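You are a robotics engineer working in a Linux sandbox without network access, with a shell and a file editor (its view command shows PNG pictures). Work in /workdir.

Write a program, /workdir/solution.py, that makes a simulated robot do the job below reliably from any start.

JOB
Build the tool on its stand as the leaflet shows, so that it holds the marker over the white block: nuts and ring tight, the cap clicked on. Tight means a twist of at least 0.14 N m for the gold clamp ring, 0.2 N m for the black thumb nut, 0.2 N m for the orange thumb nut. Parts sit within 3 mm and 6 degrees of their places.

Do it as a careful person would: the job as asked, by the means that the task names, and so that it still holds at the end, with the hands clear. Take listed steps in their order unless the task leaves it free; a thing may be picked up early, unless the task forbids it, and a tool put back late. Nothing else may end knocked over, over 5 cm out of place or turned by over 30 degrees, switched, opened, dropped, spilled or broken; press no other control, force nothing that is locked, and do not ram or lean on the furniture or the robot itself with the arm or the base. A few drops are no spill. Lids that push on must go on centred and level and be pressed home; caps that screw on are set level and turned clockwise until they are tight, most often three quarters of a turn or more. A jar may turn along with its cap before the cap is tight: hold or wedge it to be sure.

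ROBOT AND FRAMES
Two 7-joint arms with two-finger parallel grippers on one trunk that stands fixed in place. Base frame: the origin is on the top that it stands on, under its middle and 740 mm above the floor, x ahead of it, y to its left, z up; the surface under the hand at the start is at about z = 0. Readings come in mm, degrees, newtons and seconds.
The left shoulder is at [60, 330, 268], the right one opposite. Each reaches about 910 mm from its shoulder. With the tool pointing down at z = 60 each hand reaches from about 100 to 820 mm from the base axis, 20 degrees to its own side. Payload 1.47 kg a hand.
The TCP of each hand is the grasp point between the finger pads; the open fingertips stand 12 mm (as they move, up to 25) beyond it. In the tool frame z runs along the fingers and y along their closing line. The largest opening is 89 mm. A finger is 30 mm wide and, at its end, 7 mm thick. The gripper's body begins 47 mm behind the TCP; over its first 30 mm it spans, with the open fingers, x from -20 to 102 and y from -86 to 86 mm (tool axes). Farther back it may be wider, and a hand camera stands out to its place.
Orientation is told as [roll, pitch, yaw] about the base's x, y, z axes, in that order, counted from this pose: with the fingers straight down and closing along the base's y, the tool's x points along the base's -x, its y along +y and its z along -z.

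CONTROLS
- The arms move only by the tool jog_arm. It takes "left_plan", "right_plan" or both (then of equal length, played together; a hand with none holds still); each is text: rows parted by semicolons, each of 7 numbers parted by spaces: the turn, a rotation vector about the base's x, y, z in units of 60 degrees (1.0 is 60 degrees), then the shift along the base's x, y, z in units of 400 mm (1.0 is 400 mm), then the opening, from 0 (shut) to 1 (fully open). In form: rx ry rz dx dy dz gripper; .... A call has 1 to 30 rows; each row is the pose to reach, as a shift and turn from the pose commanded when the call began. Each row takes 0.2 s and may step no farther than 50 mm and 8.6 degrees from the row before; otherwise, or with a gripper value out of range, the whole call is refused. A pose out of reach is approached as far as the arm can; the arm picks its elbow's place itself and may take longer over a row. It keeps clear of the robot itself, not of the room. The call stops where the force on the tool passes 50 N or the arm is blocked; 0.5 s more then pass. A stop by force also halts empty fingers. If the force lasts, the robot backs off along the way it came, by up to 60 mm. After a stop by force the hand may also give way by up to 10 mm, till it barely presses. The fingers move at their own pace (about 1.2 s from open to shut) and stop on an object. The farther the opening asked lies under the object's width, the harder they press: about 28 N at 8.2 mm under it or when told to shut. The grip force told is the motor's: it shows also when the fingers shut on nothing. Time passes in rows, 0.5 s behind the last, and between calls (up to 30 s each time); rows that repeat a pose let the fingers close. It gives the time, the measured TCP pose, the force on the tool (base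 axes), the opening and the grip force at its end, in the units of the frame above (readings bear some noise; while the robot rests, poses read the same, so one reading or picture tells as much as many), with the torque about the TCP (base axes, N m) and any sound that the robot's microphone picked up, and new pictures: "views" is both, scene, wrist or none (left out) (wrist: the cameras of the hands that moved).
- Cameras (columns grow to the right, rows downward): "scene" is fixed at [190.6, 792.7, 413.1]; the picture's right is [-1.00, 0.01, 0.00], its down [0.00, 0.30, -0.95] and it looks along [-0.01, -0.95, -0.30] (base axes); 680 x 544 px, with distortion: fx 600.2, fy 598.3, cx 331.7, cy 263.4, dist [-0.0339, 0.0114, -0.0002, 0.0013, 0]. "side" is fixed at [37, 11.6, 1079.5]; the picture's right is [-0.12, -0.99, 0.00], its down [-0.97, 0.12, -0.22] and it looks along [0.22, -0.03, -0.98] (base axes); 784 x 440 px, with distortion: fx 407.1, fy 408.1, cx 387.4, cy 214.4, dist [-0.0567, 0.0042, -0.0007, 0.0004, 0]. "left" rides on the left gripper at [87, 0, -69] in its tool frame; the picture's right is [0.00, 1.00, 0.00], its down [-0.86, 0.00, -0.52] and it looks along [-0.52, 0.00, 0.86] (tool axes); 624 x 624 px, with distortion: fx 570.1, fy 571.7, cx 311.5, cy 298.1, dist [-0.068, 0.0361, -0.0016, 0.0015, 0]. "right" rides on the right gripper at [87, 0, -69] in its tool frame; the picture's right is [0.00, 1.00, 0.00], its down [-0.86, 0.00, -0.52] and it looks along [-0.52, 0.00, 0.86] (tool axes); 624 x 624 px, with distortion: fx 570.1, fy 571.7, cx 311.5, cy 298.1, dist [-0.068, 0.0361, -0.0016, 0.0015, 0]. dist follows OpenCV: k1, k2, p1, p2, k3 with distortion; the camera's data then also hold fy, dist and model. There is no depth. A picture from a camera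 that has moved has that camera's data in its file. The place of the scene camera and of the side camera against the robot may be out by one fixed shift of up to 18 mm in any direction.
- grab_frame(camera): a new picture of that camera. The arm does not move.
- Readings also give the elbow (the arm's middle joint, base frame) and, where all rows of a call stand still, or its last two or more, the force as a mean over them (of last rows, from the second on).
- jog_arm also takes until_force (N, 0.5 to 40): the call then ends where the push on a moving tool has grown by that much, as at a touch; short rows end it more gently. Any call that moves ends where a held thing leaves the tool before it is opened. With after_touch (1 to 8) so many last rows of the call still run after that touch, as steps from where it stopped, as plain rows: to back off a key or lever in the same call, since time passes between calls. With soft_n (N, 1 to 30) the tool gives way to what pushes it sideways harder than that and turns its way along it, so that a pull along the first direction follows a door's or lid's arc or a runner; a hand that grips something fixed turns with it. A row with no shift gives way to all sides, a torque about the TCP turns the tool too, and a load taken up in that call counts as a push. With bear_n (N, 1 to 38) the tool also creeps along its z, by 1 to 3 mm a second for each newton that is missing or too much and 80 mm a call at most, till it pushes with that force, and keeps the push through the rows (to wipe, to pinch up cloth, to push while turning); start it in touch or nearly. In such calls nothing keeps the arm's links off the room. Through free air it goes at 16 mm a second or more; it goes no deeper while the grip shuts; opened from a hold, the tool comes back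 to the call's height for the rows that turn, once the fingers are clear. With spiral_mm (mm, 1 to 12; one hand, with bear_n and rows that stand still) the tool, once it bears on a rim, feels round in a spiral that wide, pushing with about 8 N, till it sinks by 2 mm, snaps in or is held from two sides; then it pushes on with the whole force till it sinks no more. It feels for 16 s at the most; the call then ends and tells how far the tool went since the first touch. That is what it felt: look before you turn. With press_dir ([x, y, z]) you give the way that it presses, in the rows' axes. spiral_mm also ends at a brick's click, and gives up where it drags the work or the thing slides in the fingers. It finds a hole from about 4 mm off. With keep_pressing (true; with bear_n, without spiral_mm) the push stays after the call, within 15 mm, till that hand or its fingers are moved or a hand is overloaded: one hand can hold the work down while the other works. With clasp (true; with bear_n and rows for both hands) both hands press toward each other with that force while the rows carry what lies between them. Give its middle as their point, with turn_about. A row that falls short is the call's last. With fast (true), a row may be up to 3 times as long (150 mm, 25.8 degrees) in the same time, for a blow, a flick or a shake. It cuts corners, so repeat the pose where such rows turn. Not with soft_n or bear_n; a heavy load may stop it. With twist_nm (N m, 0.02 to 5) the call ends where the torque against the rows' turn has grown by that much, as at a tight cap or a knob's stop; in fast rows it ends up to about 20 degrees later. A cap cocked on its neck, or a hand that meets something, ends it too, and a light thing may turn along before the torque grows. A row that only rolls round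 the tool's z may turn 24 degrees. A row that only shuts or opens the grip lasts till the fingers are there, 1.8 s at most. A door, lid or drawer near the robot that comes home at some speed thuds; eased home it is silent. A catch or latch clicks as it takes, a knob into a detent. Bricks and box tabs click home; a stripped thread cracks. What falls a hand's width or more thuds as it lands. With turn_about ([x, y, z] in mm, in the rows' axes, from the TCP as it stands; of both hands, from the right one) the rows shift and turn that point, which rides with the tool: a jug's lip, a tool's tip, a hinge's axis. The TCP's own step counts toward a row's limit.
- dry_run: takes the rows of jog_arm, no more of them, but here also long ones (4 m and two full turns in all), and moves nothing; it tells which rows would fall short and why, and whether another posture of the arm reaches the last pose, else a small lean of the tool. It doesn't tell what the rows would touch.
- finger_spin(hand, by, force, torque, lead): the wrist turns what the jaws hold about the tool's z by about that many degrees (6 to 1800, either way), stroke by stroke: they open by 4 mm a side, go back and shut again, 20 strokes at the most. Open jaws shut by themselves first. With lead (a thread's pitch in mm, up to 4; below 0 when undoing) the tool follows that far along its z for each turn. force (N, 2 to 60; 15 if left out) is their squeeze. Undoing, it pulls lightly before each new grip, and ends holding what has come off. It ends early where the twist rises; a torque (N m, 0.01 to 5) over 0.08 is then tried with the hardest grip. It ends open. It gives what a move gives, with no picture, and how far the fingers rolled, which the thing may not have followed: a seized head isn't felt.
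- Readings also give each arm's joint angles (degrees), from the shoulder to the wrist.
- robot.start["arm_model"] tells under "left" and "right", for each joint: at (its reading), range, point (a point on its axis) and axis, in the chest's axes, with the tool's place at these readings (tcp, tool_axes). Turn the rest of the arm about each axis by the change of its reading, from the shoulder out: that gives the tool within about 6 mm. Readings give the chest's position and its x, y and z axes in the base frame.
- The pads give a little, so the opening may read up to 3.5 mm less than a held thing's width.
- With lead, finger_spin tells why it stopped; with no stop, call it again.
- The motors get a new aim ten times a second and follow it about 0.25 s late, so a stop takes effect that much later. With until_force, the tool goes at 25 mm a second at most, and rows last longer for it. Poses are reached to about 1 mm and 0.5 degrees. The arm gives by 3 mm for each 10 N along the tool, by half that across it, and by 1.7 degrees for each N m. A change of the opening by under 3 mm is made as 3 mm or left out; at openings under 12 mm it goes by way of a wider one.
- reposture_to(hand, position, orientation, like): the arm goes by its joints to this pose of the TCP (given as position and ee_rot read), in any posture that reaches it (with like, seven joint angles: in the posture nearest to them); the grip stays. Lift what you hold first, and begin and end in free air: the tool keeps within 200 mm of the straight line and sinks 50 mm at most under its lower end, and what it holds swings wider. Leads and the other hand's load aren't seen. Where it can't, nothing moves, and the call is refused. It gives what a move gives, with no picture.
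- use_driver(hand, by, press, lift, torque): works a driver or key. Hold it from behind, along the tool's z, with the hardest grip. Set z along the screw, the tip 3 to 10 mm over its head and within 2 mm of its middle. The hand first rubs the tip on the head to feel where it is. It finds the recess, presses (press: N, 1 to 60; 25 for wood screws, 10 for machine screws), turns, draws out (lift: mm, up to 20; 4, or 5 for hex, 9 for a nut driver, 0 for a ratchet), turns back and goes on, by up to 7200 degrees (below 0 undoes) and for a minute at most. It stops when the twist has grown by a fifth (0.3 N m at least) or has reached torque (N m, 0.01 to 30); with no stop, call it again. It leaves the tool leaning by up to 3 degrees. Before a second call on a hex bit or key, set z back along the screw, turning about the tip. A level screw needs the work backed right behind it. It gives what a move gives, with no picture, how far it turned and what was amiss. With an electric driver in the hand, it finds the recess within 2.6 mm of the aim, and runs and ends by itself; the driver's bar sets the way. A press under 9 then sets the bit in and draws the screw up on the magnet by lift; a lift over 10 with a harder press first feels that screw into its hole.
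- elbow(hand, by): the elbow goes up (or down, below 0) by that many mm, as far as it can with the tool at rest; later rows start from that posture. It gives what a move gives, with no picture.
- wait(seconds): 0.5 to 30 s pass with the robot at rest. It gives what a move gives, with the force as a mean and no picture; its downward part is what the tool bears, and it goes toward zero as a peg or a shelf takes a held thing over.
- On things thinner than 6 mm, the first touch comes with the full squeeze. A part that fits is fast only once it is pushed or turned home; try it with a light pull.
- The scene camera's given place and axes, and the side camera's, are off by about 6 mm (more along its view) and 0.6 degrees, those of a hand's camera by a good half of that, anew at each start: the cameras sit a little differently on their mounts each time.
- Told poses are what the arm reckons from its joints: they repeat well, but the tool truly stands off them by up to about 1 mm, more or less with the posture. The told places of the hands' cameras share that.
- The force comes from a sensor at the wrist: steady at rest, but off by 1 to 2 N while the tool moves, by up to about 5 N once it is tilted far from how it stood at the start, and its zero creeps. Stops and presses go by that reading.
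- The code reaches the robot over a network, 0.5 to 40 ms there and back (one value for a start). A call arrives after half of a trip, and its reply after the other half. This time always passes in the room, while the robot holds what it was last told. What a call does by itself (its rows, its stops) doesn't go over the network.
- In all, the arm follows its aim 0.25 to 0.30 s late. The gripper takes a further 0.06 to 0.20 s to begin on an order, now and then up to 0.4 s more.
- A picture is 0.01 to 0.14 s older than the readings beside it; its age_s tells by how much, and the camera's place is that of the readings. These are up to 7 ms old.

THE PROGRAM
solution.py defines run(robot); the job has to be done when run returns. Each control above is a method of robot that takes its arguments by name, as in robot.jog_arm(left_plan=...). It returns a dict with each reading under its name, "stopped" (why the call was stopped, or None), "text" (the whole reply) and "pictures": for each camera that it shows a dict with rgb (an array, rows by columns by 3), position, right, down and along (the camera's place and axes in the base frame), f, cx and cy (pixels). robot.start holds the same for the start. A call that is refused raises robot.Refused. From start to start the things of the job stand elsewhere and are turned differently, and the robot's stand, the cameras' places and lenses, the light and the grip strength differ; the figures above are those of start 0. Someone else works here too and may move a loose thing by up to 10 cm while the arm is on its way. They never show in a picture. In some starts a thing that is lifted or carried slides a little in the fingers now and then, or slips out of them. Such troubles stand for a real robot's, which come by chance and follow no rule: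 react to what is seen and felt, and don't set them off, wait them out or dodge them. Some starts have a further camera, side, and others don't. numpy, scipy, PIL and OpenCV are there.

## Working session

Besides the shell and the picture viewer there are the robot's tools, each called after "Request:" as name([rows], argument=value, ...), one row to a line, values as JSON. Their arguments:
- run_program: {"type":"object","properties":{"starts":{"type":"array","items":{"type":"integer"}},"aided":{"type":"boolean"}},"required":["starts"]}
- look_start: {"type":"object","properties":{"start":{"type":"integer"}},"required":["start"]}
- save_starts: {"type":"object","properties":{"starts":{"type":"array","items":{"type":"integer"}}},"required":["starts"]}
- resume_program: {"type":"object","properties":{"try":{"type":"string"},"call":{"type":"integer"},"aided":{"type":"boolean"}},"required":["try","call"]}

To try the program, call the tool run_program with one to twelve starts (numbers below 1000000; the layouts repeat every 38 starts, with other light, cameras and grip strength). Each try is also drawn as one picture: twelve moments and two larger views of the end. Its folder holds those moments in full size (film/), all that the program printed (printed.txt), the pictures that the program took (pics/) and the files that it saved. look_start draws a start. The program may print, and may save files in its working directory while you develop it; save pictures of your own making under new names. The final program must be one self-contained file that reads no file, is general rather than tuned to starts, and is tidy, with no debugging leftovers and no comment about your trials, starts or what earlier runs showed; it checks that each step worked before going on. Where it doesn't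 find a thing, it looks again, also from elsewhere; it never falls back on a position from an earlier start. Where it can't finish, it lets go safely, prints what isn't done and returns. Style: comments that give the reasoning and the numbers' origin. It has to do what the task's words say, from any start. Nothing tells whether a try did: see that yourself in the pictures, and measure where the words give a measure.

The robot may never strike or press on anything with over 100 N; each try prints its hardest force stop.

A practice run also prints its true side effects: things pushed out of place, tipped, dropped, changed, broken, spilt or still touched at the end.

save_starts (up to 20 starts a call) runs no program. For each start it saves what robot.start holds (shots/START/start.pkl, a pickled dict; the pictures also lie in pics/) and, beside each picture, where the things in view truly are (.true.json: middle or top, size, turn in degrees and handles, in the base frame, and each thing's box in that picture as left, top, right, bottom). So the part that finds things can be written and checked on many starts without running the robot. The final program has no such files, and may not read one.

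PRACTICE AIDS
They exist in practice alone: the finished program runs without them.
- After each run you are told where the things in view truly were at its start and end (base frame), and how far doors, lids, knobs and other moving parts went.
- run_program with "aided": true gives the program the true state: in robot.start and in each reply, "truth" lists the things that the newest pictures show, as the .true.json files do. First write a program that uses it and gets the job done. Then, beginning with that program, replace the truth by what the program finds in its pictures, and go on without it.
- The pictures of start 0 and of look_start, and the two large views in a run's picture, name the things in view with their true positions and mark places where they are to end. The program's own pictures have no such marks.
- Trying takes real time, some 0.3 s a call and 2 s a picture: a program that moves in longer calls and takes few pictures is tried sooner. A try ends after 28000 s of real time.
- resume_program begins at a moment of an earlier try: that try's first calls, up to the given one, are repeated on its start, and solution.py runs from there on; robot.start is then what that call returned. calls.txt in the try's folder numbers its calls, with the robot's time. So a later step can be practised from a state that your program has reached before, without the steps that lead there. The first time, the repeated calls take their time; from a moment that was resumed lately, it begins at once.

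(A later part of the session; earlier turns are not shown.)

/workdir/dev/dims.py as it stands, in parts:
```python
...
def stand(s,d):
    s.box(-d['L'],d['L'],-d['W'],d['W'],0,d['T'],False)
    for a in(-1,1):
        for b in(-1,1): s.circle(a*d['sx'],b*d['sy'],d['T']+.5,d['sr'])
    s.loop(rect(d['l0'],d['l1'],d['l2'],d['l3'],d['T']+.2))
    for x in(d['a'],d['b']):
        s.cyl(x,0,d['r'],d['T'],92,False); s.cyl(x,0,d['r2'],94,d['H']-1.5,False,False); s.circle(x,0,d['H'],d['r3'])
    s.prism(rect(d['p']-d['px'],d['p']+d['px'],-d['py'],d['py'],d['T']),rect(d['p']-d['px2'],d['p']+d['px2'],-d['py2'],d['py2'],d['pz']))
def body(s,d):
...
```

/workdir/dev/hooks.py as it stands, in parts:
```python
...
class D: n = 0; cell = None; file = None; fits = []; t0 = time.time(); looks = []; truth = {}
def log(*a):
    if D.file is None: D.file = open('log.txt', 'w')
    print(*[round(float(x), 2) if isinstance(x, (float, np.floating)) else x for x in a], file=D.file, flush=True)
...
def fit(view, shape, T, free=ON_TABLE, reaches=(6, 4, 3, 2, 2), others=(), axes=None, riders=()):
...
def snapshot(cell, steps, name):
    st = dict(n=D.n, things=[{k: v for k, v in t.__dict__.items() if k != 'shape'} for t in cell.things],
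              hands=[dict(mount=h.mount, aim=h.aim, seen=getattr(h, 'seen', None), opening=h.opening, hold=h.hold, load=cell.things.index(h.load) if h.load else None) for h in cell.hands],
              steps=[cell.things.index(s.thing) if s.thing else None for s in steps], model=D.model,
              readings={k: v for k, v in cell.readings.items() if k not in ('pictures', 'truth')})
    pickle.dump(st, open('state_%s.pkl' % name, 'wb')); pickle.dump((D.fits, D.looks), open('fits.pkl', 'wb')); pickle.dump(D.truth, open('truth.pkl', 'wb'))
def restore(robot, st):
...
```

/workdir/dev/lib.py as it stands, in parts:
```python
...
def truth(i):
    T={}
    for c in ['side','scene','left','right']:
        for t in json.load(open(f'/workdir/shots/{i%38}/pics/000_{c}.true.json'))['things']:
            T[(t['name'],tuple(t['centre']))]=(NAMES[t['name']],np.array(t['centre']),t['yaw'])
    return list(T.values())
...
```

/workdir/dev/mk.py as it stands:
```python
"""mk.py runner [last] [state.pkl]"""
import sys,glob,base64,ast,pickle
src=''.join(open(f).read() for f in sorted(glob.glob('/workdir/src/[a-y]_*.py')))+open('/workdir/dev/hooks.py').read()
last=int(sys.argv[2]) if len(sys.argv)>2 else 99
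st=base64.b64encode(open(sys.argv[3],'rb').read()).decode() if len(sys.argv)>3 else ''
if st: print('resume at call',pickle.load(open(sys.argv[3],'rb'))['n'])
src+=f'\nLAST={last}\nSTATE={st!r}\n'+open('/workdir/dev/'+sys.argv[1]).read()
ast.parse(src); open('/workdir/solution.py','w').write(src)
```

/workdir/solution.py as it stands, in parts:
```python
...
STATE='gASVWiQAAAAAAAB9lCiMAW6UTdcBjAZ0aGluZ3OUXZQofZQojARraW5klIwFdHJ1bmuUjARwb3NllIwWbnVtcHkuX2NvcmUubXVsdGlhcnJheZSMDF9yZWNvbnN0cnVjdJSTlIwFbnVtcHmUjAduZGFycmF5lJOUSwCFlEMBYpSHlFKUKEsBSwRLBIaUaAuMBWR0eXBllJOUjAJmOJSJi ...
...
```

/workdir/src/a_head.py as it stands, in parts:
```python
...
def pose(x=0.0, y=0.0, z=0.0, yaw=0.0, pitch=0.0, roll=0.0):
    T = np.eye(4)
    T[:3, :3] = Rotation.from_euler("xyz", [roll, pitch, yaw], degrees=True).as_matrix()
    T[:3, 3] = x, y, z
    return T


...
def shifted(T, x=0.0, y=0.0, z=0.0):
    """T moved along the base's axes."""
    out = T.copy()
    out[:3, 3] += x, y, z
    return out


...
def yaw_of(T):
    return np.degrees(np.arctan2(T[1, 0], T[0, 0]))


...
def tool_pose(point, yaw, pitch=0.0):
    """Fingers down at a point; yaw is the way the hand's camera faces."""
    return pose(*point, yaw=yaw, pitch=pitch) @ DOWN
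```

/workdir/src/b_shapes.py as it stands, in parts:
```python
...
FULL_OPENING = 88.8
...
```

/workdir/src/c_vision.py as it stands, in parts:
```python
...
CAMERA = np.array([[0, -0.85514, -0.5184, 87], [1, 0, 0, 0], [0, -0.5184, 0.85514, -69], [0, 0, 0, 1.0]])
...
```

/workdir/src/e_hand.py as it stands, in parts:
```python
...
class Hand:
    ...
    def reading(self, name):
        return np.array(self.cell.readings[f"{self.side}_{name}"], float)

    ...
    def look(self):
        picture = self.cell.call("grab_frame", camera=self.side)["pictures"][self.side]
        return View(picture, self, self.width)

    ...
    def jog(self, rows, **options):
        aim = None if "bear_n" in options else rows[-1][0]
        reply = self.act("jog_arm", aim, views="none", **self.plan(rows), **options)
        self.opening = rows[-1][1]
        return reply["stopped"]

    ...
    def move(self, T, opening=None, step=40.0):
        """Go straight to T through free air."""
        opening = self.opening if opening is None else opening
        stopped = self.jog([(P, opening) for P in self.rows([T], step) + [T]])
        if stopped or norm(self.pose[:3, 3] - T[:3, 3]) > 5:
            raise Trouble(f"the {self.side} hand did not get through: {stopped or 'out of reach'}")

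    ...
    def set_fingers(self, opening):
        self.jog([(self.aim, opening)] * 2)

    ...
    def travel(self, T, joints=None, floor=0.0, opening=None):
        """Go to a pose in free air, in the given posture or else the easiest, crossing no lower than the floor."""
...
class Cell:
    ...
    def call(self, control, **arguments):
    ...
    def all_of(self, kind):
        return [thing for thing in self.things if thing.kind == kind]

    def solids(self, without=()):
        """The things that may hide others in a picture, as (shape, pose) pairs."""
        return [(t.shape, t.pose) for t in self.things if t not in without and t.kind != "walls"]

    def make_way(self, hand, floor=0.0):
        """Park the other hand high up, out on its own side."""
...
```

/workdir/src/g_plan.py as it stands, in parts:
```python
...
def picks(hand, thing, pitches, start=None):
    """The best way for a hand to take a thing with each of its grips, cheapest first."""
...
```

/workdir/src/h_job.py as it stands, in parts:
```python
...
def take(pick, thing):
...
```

```bash
cd /workdir; cat > dev/e6.py <<'EOF'

def run(robot):
    cell, steps = restore(robot, pickle.loads(base64.b64decode(STATE)))
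    hand = cell.hands[1]; cell.make_way(hand); body = steps[4].thing; stand = cell.all_of('stand')[0]
    def state(tag):
        view = hand.look()
        T = fit(view, stand.shape, stand.pose, (1.5, 1.5, 0.01, 0.01, 0.01, 0.5), (8, 5, 3, 2), cell.solids(without=[stand]))[0]
        B = fit(view, body.shape, T @ inverse(stand.pose) @ body.pose, (1.5, 1.5, 0.01, 0.01, 0.01, 1), (8, 5, 3, 2), cell.solids(without=[body]))[0]
        rel = inverse(T) @ B
        print(tag, 'stand', T[:2, 3].round(1), round(yaw_of(T), 2), 'body', rel[:2, 3].round(2), round(yaw_of(rel), 2), [(t['centre'], t['yaw']) for t in D.truth[D.n] if t['name'] == 'tool body'])
    T = body.pose @ tool_pose((57.4, 0, 70 + 24), 180)
    hand.travel(shifted(T, z=70), opening=40); state('before')
    hand.move(T); hand.set_fingers(0)
    for d in (0, 1, 2, 3, 4, 5, 6):
        hand.jog([(shifted(T, x=d), 0)] * 4); print(d, hand.pose[:3, 3].round(1), hand.reading('force'))
    hand.set_fingers(40); hand.move(shifted(T, z=70)); state('after')
    snapshot(cell, steps, 'end')
EOF
python dev/mk.py e6.py 99 runs/017_start10/state_7.pkl
```

```text
resume at call 318
```

Request:
resume_program(try="017_start10", call=318, aided=true)

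```text
start 10: the program ran to its end; ended at 684 s after 19 calls; force stops 0; side effects: none; picture: runs/021_start10/film.png
truly, at the start (base frame, mm): block mount middle [149.0, -474.0, 17.0], turned 52.0 degrees; white sample block middle [337.0, -728.0, 21.0], turned -67.0 degrees; profile post middle [258.0, -51.0, 38.0], turned -83.0 degrees; profile post middle [441.0, -215.0, 38.0], turned 174.0 degrees; tool body middle [268.0, 102.0, 54.0], turned -1.0 degrees; guide rod middle [425.0, -413.0, 52.0], turned -90.0 degrees; coil spring middle [426.0, -487.0, 37.0], turned -90.0 degrees; guide rod middle [425.0, -453.0, 52.0], turned -90.0 degrees; coil spring middle [426.0, -522.0, 37.0], turned -90.0 degrees; marker carriage middle [418.0, -294.0, 18.0], turned -76.0 degrees; green spring plate middle [587.0, -559.0, 6.0], turned 74.0 degrees; tracing marker middle [425.0, -597.0, 84.0], turned -90.0 degrees; black thumb nut middle [107.0, 14.0, 8.0], turned -14.0 degrees; black thumb nut middle [411.0, -11.0, 8.0], turned -3.0 degrees; orange thumb nut middle [96.0, -120.0, 8.0], turned -167.0 degrees; gold clamp ring middle [292.0, -463.0, 8.0], turned 19.0 degrees
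truly, at the end (base frame, mm): block mount middle [290.0, -350.0, 29.0], turned 90.0 degrees; white sample block middle [289.0, -350.0, 57.0], turned -90.0 degrees; profile post middle [290.0, -206.0, 50.0], turned -90.0 degrees; profile post middle [290.0, -150.0, 50.0], turned 180.0 degrees; tool body middle [291.0, -234.0, 141.0], turned -90.0 degrees; guide rod middle [425.0, -413.0, 52.0], turned -90.0 degrees; coil spring middle [426.0, -487.0, 37.0], turned -90.0 degrees; guide rod middle [425.0, -453.0, 52.0], turned -90.0 degrees; coil spring middle [426.0, -522.0, 37.0], turned -90.0 degrees; marker carriage middle [418.0, -294.0, 18.0], turned -76.0 degrees; tracing marker middle [425.0, -597.0, 84.0], turned -90.0 degrees; black thumb nut middle [290.0, -205.0, 109.0], turned 97.0 degrees; black thumb nut middle [290.0, -150.0, 108.0], turned -172.0 degrees; orange thumb nut middle [96.0, -120.0, 8.0], turned -167.0 degrees; gold clamp ring middle [292.0, -463.0, 8.0], turned 19.0 degrees; red pen cap middle [426.0, -558.0, 45.0], turned -90.0 degrees
before stand [ 288.9 -264.1] -89.95 body [-30.58  -0.29] -0.89 [([289.0, -234.0, 141.0], -91.0)]
0 [ 288.6 -291.8  181. ] [-2.6  0.5  0.1]
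1 [ 288.8 -291.8  181. ] [-4.5 -1.   1.3]
2 [ 289.3 -291.9  180.9] [-7.   0.9  2.4]
3 [ 289.9 -291.8  181. ] [-7.4  0.5  2.9]
4 [ 290.6 -291.9  180.8] [-10.2  -1.    3.8]
5 [ 291.  -291.9  180.8] [-11.   -1.1   4.1]
6 [ 291.6 -292.   180.9] [-13.8   0.9   5. ]
after stand [ 289. -264.] -89.97 body [-30.7    0.64] -0.02 [([291.0, -234.0, 141.0], -90.0)]
```

```bash
cd /workdir; cat > dev/e7.py <<'EOF'

def run(robot):
    cell, steps = restore(robot, pickle.loads(base64.b64decode(STATE)))
    hand = cell.hands[1]; cell.make_way(hand)
    try:
        for kind, spot, yaw in (('rod', (200, -600), 150), ('spring', (250, -560), 200), ('cap', (190, -400), 170), ('marker', (130, -230), 160), ('rod', (300, -290), 160), ('post', (300, -630), 180)):
            thing = cell.all_of(kind)[-1]; pick = picks(hand, thing, (0,))[0]
            take(pick, thing)
            T = tool_pose((*spot, 150), yaw, 20)
            hand.travel(T); hand.set_fingers(50); hand.load = None; cell.things.remove(thing)
            cell.call('wait', seconds=2); hand.look()
        for spot in ((220, -590), (180, -330), (300, -290)):
            for yaw in (90, 180, 270):
                for dist in (300, 200):
                    T = tool_pose((*spot, 0), yaw) @ pose(*(-CAMERA[:3, 3] - dist / 0.855 * CAMERA[:3, 2]))
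                    try: hand.travel(T, opening=FULL_OPENING); hand.look()
                    except Trouble as e: log(e)
    except Exception as e:
        log(traceback.format_exc()); print('ENDED', repr(e))
    snapshot(cell, steps, 'end')
EOF
python dev/mk.py e7.py 99 runs/017_start10/state_0.pkl
```

```text
resume at call 23
```

Request:
resume_program(try="017_start10", call=23, aided=true)

```text
start 10: the program ran to its end; ended at 109 s after 39 calls; force stops 0; side effects: ts cap is still touched; picture: runs/022_start10/film.png
truly, at the start (base frame, mm): block mount middle [149.0, -474.0, 17.0], turned 52.0 degrees; white sample block middle [337.0, -728.0, 21.0], turned -67.0 degrees; profile post middle [258.0, -51.0, 38.0], turned -83.0 degrees; profile post middle [441.0, -215.0, 38.0], turned 174.0 degrees; tool body middle [268.0, 102.0, 54.0], turned -1.0 degrees; guide rod middle [425.0, -413.0, 52.0], turned -90.0 degrees; coil spring middle [426.0, -487.0, 37.0], turned -90.0 degrees; guide rod middle [425.0, -453.0, 52.0], turned -90.0 degrees; coil spring middle [426.0, -522.0, 37.0], turned -90.0 degrees; marker carriage middle [418.0, -294.0, 18.0], turned -76.0 degrees; green spring plate middle [587.0, -559.0, 6.0], turned 74.0 degrees; tracing marker middle [425.0, -597.0, 84.0], turned -90.0 degrees; black thumb nut middle [107.0, 14.0, 8.0], turned -14.0 degrees; black thumb nut middle [411.0, -11.0, 8.0], turned -3.0 degrees; orange thumb nut middle [96.0, -120.0, 8.0], turned -167.0 degrees; gold clamp ring middle [292.0, -463.0, 8.0], turned 19.0 degrees
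truly, at the end (base frame, mm): block mount middle [149.0, -474.0, 17.0], turned 52.0 degrees; white sample block middle [337.0, -728.0, 21.0], turned -67.0 degrees; profile post middle [258.0, -51.0, 38.0], turned -83.0 degrees; profile post middle [441.0, -215.0, 38.0], turned 174.0 degrees; tool body middle [268.0, 102.0, 54.0], turned -1.0 degrees; guide rod middle [423.0, -414.0, 52.0], turned -90.0 degrees; coil spring middle [425.0, -487.0, 37.0], turned -90.0 degrees; guide rod middle [148.0, -573.0, 3.0], turned 69.0 degrees; coil spring middle [270.0, -559.0, 5.0], turned -89.0 degrees; marker carriage middle [418.0, -294.0, 18.0], turned -76.0 degrees; green spring plate middle [587.0, -559.0, 6.0], turned 74.0 degrees; tracing marker middle [424.0, -596.0, 84.0], turned -90.0 degrees; black thumb nut middle [107.0, 14.0, 8.0], turned -14.0 degrees; black thumb nut middle [411.0, -11.0, 8.0], turned -3.0 degrees; orange thumb nut middle [96.0, -120.0, 8.0], turned -167.0 degrees; gold clamp ring middle [292.0, -463.0, 8.0], turned 19.0 degrees
ENDED Trouble('reposture_to was refused: it found no way there; nothing moved')
```

```bash
cd /workdir && ls && ls src dev && wc -l src/*.py && cat src/a_head.py src/b_shapes.py
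```

```text
dev
pics
runs
shots
solution.py
src
start0
view
dev:
ba.py
base.py
build.sh
dims.npy
dims.py
dims_v1.npy
e1.py
e2.py
e3.py
e4.py
e5.py
e6.py
e7.py
fake.py
fing.py
grip.py
hooks.py
leaf.py
lg.sh
lib.py
mk.py
mont.py
r1.py
room.py
s1.py
sf.py
show.py
t1.py
t10.py
t11.py
t12.py
t2.py
t3.py
t4.py
t5.py
t6.py
t7.py
t8.py
t9.py
tri.py
vis0.py

src:
a_head.py
b_shapes.py
c_vision.py
d_arm.py
e_hand.py
f_survey.py
g_plan.py
h_job.py
  123 src/a_head.py
  329 src/b_shapes.py
  335 src/c_vision.py
  106 src/d_arm.py
  305 src/e_hand.py
  176 src/f_survey.py
  146 src/g_plan.py
  296 src/h_job.py
 1816 total
"""Build the marker tool on its test stand, in the leaflet's order.

The hand cameras find every part by fitting a wire model of it to the edges in
their pictures. Each part is picked from above, measured again in the fingers,
set on its place with a watch on the force, and then checked in a picture.

Units are mm, degrees and newtons. A pose is a 4 x 4 matrix. The sizes of the
parts, the gripper and the furniture were measured in close hand-camera
pictures taken from several sides.
"""
import collections
import functools
import itertools

import cv2
import numpy as np
from numpy.linalg import inv as inverse
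from scipy import fft
from scipy.spatial import ConvexHull, cKDTree
from scipy.spatial.transform import Rotation


class Trouble(Exception):
    """A move or a check went wrong; the step may be tried again."""


# ---------------------------------------------------------------- geometry

def pose(x=0.0, y=0.0, z=0.0, yaw=0.0, pitch=0.0, roll=0.0):
    T = np.eye(4)
    T[:3, :3] = Rotation.from_euler("xyz", [roll, pitch, yaw], degrees=True).as_matrix()
    T[:3, 3] = x, y, z
    return T


def carry(T, points):
    return np.asarray(points, float) @ T[:3, :3].T + T[:3, 3]


def shifted(T, x=0.0, y=0.0, z=0.0):
    """T moved along the base's axes."""
    out = T.copy()
    out[:3, 3] += x, y, z
    return out


def twisted(T, twist, centre):
    """T turned about a point by twist[3:] (a rotation vector in radians) and moved by twist[:3]."""
    step = np.eye(4)
    step[:3, :3] = Rotation.from_rotvec(twist[3:]).as_matrix()
    step[:3, 3] = centre - step[:3, :3] @ centre + twist[:3]
    return step @ T


def turned(T, yaw, centre):
    """T turned about the upright through a point."""
    return twisted(T, np.array([0, 0, 0, 0, 0, np.radians(yaw)]), np.asarray(centre, float))


def turn_between(A, B):
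    """The rotation vector (degrees, base axes) that takes A's axes to B's."""
    return Rotation.from_matrix(B[:3, :3] @ A[:3, :3].T).as_rotvec(degrees=True)


def yaw_of(T):
    return np.degrees(np.arctan2(T[1, 0], T[0, 0]))


def tilt_of(T):
    return np.degrees(np.arccos(np.clip(T[2, 2], -1, 1)))


def wrap(angle, period=360.0):
    return (angle + period / 2) % period - period / 2


def norm(v):
    return np.linalg.norm(v, axis=-1)


def rectangle(x0, x1, y0, y1, z):
    return np.array([(x0, y0, z), (x1, y0, z), (x1, y1, z), (x0, y1, z)], float)


def hoop(r, z, count=16):
    a = np.arange(count) * 2 * np.pi / count
    return np.c_[r * np.cos(a), r * np.sin(a), np.full(count, z)]


def skin_of(corners, gap):
    """Points all over the convex hull of some corners, about a gap apart."""
    points = []
    for triangle in corners[ConvexHull(corners).simplices]:
        count = int(norm(triangle - np.roll(triangle, 1, 0)).max() / gap) + 1
        i, j = np.triu_indices(count + 1)
        points.append(np.c_[i, j - i, count - j] / count @ triangle)
    points = np.concatenate(points)
    return np.r_[corners, points[np.unique((points / gap).round(), axis=0, return_index=True)[1]]]


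def faces_of(corners):
    """The planes (outward normal, offset) of the convex hull of some points."""
    return np.unique(ConvexHull(corners).equations.round(4), axis=0)


def blocked(solids, points, eye, slack=0.3):
    """Which points are hidden from the eye by convex solids, each shrunk by the slack."""
    hidden = np.zeros(len(points), bool)
    for faces in solids:
        height = points @ faces[:, :3].T + faces[:, 3] + slack
        rate = (eye - points) @ faces[:, :3].T
        at = -height / np.where(rate == 0, 1e-9, rate)
        hidden |= np.where(rate >= 0, at, 1).min(1) > np.where(rate < 0, at, 0).max(1).clip(0)
    return hidden


DOWN = pose(pitch=180)      # the tool's axes with the fingers straight down


def tool_pose(point, yaw, pitch=0.0):
    """Fingers down at a point; yaw is the way the hand's camera faces."""
    return pose(*point, yaw=yaw, pitch=pitch) @ DOWN


# ---------------------------------------------------------------- wire models

class Shape:
    """A rigid thing in its own frame: points along its edges, and convex solids that hide them.

    Every point has a tangent and a weight. A point with a radius lies on a
    cylinder's axis and stands for the cylinder's outline, wherever the eye is.
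    """

    def __init__(self, gap=1.5):
        self.gap = gap
        self.rows = np.zeros((0, 8))
        self.corners = []

    def line(self, a, b, weight=1.0, radius=0.0):
        a, b = np.array(a, float), np.array(b, float)
        count = max(2, round(norm(b - a) / self.gap))
        rows = np.tile(np.r_[a, (b - a) / norm(b - a), radius, weight], (count, 1))
        rows[:, :3] += np.outer(np.arange(1, count + 1) / (count + 1), b - a)
        self.rows = np.r_[self.rows, rows]

    def loop(self, points, weight=1.0):
        for a, b in zip(points, np.roll(points, -1, 0)):
            self.line(a, b, weight)

    def circle(self, x, y, z, r, weight=1.0):
        a = np.linspace(0, 2 * np.pi, max(24, round(2 * np.pi * r / self.gap)), endpoint=False)
        zero = 0 * a
        self.rows = np.r_[self.rows, np.c_[x + r * np.cos(a), y + r * np.sin(a), z + zero,
                                           -np.sin(a), np.cos(a), zero, zero, weight + zero]]

    def box(self, x0, x1, y0, y1, z0, z1, foot=0.3):
        """The foot counts less, as the shadow on the table blurs it."""
        low, high = rectangle(x0, x1, y0, y1, z0), rectangle(x0, x1, y0, y1, z1)
        self.loop(low, foot)
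        self.loop(high)
        for a, b in zip(low, high):
            self.line(a, b)
        self.corners.append(np.r_[low, high])

    def cylinder(self, x, y, r, z0, z1, top=1.0, foot=0.3, side=1.0):
        for sign in (-1, 1):
            self.line((x, y, z0), (x, y, z1), side, sign * r)
        self.circle(x, y, z0, r, foot)
        self.circle(x, y, z1, r, top)
        self.corners.append(np.r_[hoop(r, z0), hoop(r, z1)] + (x, y, 0))

    def pin(self, x, y, r, z0, z1):
        """A stud or rod: its end tapers over 2.5 mm to half its width."""
        self.cylinder(x, y, r, z0, z1 - 2.5, top=0, foot=0)
        self.circle(x, y, z1, r / 2, 0.3)

    def edges(self):
        return self.rows[self.rows[:, 7] > 0]

    def solids(self):
        return [faces_of(c) for c in self.corners]

    def skin(self):
        return np.concatenate([skin_of(c, 2.5 * self.gap) for c in self.corners])

    def bounds(self):
        """The box round each solid, as its lowest and highest corner."""
        return np.array([(c.min(0), c.max(0)) for c in self.corners])

    def middle(self):
        return (self.bounds.min((0, 1)) + self.bounds.max((0, 1))) / 2

    def outline(self, eye):
        """The edge points as they appear from an eye given in the shape's frame."""
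        point, tangent, radius = self.edges[:, :3], self.edges[:, 3:6], self.edges[:, 6]
        across = eye - point
        across -= tangent * (across * tangent).sum(1)[:, None]
        distance = np.maximum(norm(across), np.abs(radius) + 1)
        across /= distance[:, None]
        sine = np.abs(radius) / distance
        return (point + (radius * np.sqrt(1 - sine ** 2))[:, None] * np.cross(tangent, across)
                + (np.abs(radius) * sine)[:, None] * across)


STUDS = (-115.0, -60.0)     # along the stand, whose x runs from the studs to the peg
STUD_TOP = 107.0
PEG = 85.0
PLATE_TOP = 12.0


def stand_shape():
    s = Shape(2.5)
    s.box(-154.3, 154.3, -59.2, 59.2, 0, PLATE_TOP, foot=0)
    s.loop(rectangle(-45, 45, -53, -37, PLATE_TOP + 0.2), 1.5)       # the label
    for x, y in itertools.product((-144, 144), (-49, 49)):
        s.circle(x, y, PLATE_TOP + 0.5, 4.5, 0.3)                   # the screws
    for x in STUDS:
        s.cylinder(x, 0, 2.7, PLATE_TOP, 92, top=0, foot=0, side=0.5)
        s.pin(x, 0, 2.9, 92, STUD_TOP)
    s.box(PEG - 8, PEG + 8, -6, 6, PLATE_TOP, 18)
    return s


def rack_shape():
    s = Shape(2.5)
    s.box(-115, 115, -29.9, 29.9, 0, 20, foot=0)
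    s.cylinder(90, 0, 13.9, 20, 60)                                  # the marker's cup
    return s


def easel_shape():
    """The leaflet, 428 mm wide, leans back at 60 degrees on a foot 190 mm deep."""
    s = Shape(4)
    sheet = np.array([(0, -214, 3), (0, 214, 3), (150, 214, 265), (150, -214, 265)], float)
    s.loop(sheet)
    s.corners.append(np.r_[sheet, sheet + (0, 0, 5), rectangle(0, 190, -214, 214, 0)])
    return s


def spool_shape():
    s = Shape(4)
    s.cylinder(0, 0, 100, 0, 70, side=0)
    return s


def trunk_shape():
    """The robot's fixed parts: the camera mast, which leans back, and a column under each shoulder."""
    s = Shape(3)
    s.cylinder(0, 0, 48, 0, 100)
    s.box(-118, 76, -27, 27, 100, 124)
    s.corners.append(np.r_[hoop(20, 124), hoop(20, 900) - (215, 0, 0)])
    for y in (-330, 330):
        s.cylinder(60, y, 64, 0, 14)
        s.cylinder(60, y, 49, 14, 315)
    return s


def walls_shape():
    """From the stand's middle, in the base's axes: the back wall is 460 mm on, the side wall 915 mm right."""
    s = Shape(12)
    s.box(445, 446, -900, 900, 0, 800)
    s.box(-700, 445, -901, -900, 0, 800)
    return s


def mount_shape():
    s = Shape()
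    s.cylinder(0, 0, 27.8, 0, 9.9, top=0.5, foot=0.5)
    s.cylinder(0, 0, 24.5, 20, 24.3, foot=0)
    s.box(-11.05, 11.05, -8.05, 8.05, 24.3, 33.2, foot=0.5)          # the key for the block
    return s


def block_shape():
    """Its ends slope, and its top is a wave across the width; two stripes lie near the +x end."""
    s = Shape(2)
    profile = [(-27, 30.2), (-20, 32.2), (-13.5, 35.2), (-7, 38.2), (0, 40.2), (7, 40.2),
               (13.5, 38.9), (20, 37.5), (27, 37)]
    ends = [np.array([(sign * (45 - 0.255 * z), y, z) for y, z in [(-27, 0)] + profile + [(27, 0)]])
            for sign in (-1, 1)]
    for end in ends:
        for k in range(len(end) - 1):
            s.line(end[k], end[k + 1], 1.0 if k in (0, len(end) - 2) else 0.3)
        s.line(end[0], end[-1], 0.6)
    for k in (0, 1, -2, -1):
        s.line(ends[0][k], ends[1][k], 0.6 if k in (0, -1) else 1.0)
    s.corners.append(np.concatenate([end[[0, 1, 6, -2, -1]] for end in ends]))
    return s


def post_shape():
    """A 25 mm profile with a slot in each face and a bore."""
    s = Shape(1.2)
    for quarter, y in itertools.product(range(4), (-1, 1)):
        T = pose(yaw=90 * quarter)
        for a, b, weight in (((12.45, 3 * y, 75), (12.45, 11.4 * y, 75), 1),
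                             ((12.45, 3 * y, 0), (12.45, 11.4 * y, 0), 0.3),
                             ((7.15, 0, 75), (7.15, 2.6 * y, 75), 1),
                             ((7.15, 2.9 * y, 75), (10.2, 5.6 * y, 75), 1),
                             ((12.45, 3 * y, 0), (12.45, 3 * y, 75), 0.25),
                             ((12.45, 11.4 * y, 0), (12.45, 11.4 * y, 75), 0.25)):
            s.line(*carry(T, [a, b]), weight)
    s.circle(0, 0, 75, 3.15)
    s.corners.append(np.r_[rectangle(-12.45, 12.45, -11.4, 11.4, 0), rectangle(-11.4, 11.4, -12.45, 12.45, 0),
                           rectangle(-12.45, 12.45, -11.4, 11.4, 75), rectangle(-11.4, 11.4, -12.45, 12.45, 75)])
    return s


BAR_HOLES = (-84.6, -29.6)  # along the body, whose x runs from the bar to the foot
ROD_HOLE = (78.4, 14.0)
COLUMN_STUD = 57.4


def body_shape():
    s = Shape(2)
    s.box(-101.4, -10.9, -16.85, 16.85, 0, 13.8)                     # bar
    s.box(64.3, 101.3, -23.9, 23.9, 0, 23.8)                         # foot
    s.box(50.6, 64.3, -11.4, 11.4, 0, 88.8)                          # column
    s.pin(COLUMN_STUD, 0, 2.95, 88.8, 108)
    for x in BAR_HOLES:
        s.circle(x, 0, 13.8, 3.3)
    for y in (-1, 1):
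        s.circle(ROD_HOLE[0], y * ROD_HOLE[1], 23.8, 3.1)
        s.line((-10.9, 8.85 * y, 14.9), (50.6, 8.85 * y, 69.4))      # strut
        s.line((0, 8.85 * y, 1.9), (50.6, 8.85 * y, 46.7))
    s.corners.append(np.array([(x, y, z) for y in (-8.85, 8.85)
                               for x, z in ((-10.9, 0), (-10.9, 14.9), (50.6, 69.4), (50.6, 46.7), (-2, 0))]))
    return s


def nut_shape():
    s = Shape(1.2)
    s.cylinder(0, 0, 12.9, 5, 14.3, foot=0.15)
    s.circle(0, 0, 15, 3.2, 1.5)
    s.corners.append(np.r_[rectangle(-6, 6, -6, 6, 0), rectangle(-6, 6, -6, 6, 4)])
    return s


def ring_shape():
    s = Shape(1.2)
    s.cylinder(0, 0, 13.4, 0.5, 14, top=0, foot=0.15, side=0.5)
    s.circle(0, 0, 15.2, 13.0)
    s.circle(0, 0, 15.2, 6.2, 1.5)
    return s


CARRIAGE_HOLES = -25.7
HOLDER = 23.3


def carriage_shape():
    s = Shape()
    s.box(-36.5, -13.9, -23.85, 23.85, 0, 29.7)                      # sliding block
    s.box(-13.9, 14, -8.8, 8.8, 0, 25.5)                             # arm
    s.cylinder(HOLDER, 0, 13, 0, 29.9)
    s.cylinder(HOLDER, 0, 9.45, 29.9, 36)                            # the thread for the ring
    s.circle(HOLDER, 0, 36, 7.05)
    for y in (-1, 1):
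        s.circle(CARRIAGE_HOLES, y * ROD_HOLE[1], 29.7, 3.3)
    return s


def plate_shape():
    s = Shape()
    s.box(-22, 22, -24, 24, 0, 11.9)
    for x, y in ((-11, 0), (10, -14), (10, 14)):
        s.circle(x, y, 11.9, 3.35)
    return s


def rod_shape():
    s = Shape()
    s.pin(0, 0, 3, 2.5, 95)
    s.circle(0, 0, 0, 1.5, 0.3)
    return s


def spring_shape():
    s = Shape()
    s.cylinder(0, 0, 5.2, 0, 34, top=0.5, foot=0.5)
    return s


def marker_shape():
    """From the tip up: nib, cone, barrel with its collar, and the red end that takes the cap."""
    s = Shape()
    s.cylinder(0, 0, 5.5, 0, 37, top=0, foot=0, side=0)
    s.cylinder(0, 0, 6.85, 37, 40, top=0.5, foot=0.5)
    s.cylinder(0, 0, 6.1, 40, 97, foot=0)
    s.cylinder(0, 0, 5.1, 97, 121, top=0, foot=0)
    s.circle(0, 0, 122, 4.8)
    return s


def cap_shape():
    s = Shape()
    s.cylinder(0, 0, 7.3, 0, 47.5, top=0, foot=1)
    s.circle(0, 0, 49, 6.4)
    return s


SHAPES = {"stand": stand_shape(), "rack": rack_shape(), "easel": easel_shape(), "spool": spool_shape(),
          "trunk": trunk_shape(), "walls": walls_shape(), "mount": mount_shape(),
          "block": block_shape(), "post": post_shape(), "body": body_shape(), "black nut": nut_shape(),
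          "orange nut": nut_shape(), "ring": ring_shape(), "carriage": carriage_shape(),
          "plate": plate_shape(), "rod": rod_shape(), "spring": spring_shape(), "marker": marker_shape(),
          "cap": cap_shape()}

FULL_OPENING = 88.8


def fingertip(opening):
    """How far the tips stand beyond the TCP: each finger swings on a 55 mm link."""
    return np.sqrt(55 ** 2 - (opening / 2 - 9) ** 2) - 30


def open_fingers_shape():
    """The outline of the fully open fingers against the table, in the tool frame."""
    s = Shape(0.6)
    for y in (-1, 1):
        s.line((-15.55, 44.9 * y, -12), (-15.55, 44.9 * y, 9))       # the pad's far edge
        s.line((-12, 44.9 * y, 11.95), (12, 44.9 * y, 11.95))        # the pad's end
        s.line((15, 46.4 * y, 11.03), (15, 50.4 * y, 11.03), 3)      # the finger's end
        s.line((15, 52.06 * y, 6), (15, 52.06 * y, 11))              # its outer edge
    s.middle = np.zeros(3)
    return s


OPEN_FINGERS = open_fingers_shape()


def hand_boxes(opening):
    """Boxes (lowest and highest corner, tool frame) round the gripper; the first two are the pads."""
    half, tip = opening / 2, fingertip(opening)
    finger = [((-15.5, half, tip - 41), (15.5, half + 6.5, tip)),
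              ((-10, half + 6.5, tip - 41), (10, half + 14, tip - 7)),
              ((-15, min(half + 2, 30), -47), (15, half + 22, tip - 39)),
              ((-9, half + 10, -75), (9, 54 + 0.39 * opening, tip - 56))]
    boxes = []
    for low, high in finger:
        boxes += [(low, high), ((low[0], -high[1], low[2]), (high[0], -low[1], high[2]))]
    return np.array(boxes + [((-22, -53, -80), (31, 53, -47)),       # palm
                             ((-38, -53, -230), (38, 53, -80)),      # housing and flange
                             ((-57, -18, -121), (-30, 18, -81)),     # box on the far side
                             ((38, -8, -128), (80, 8, -85)),         # stalk
                             ((73, -16, -101), (112, 16, -64))], float)      # camera
```

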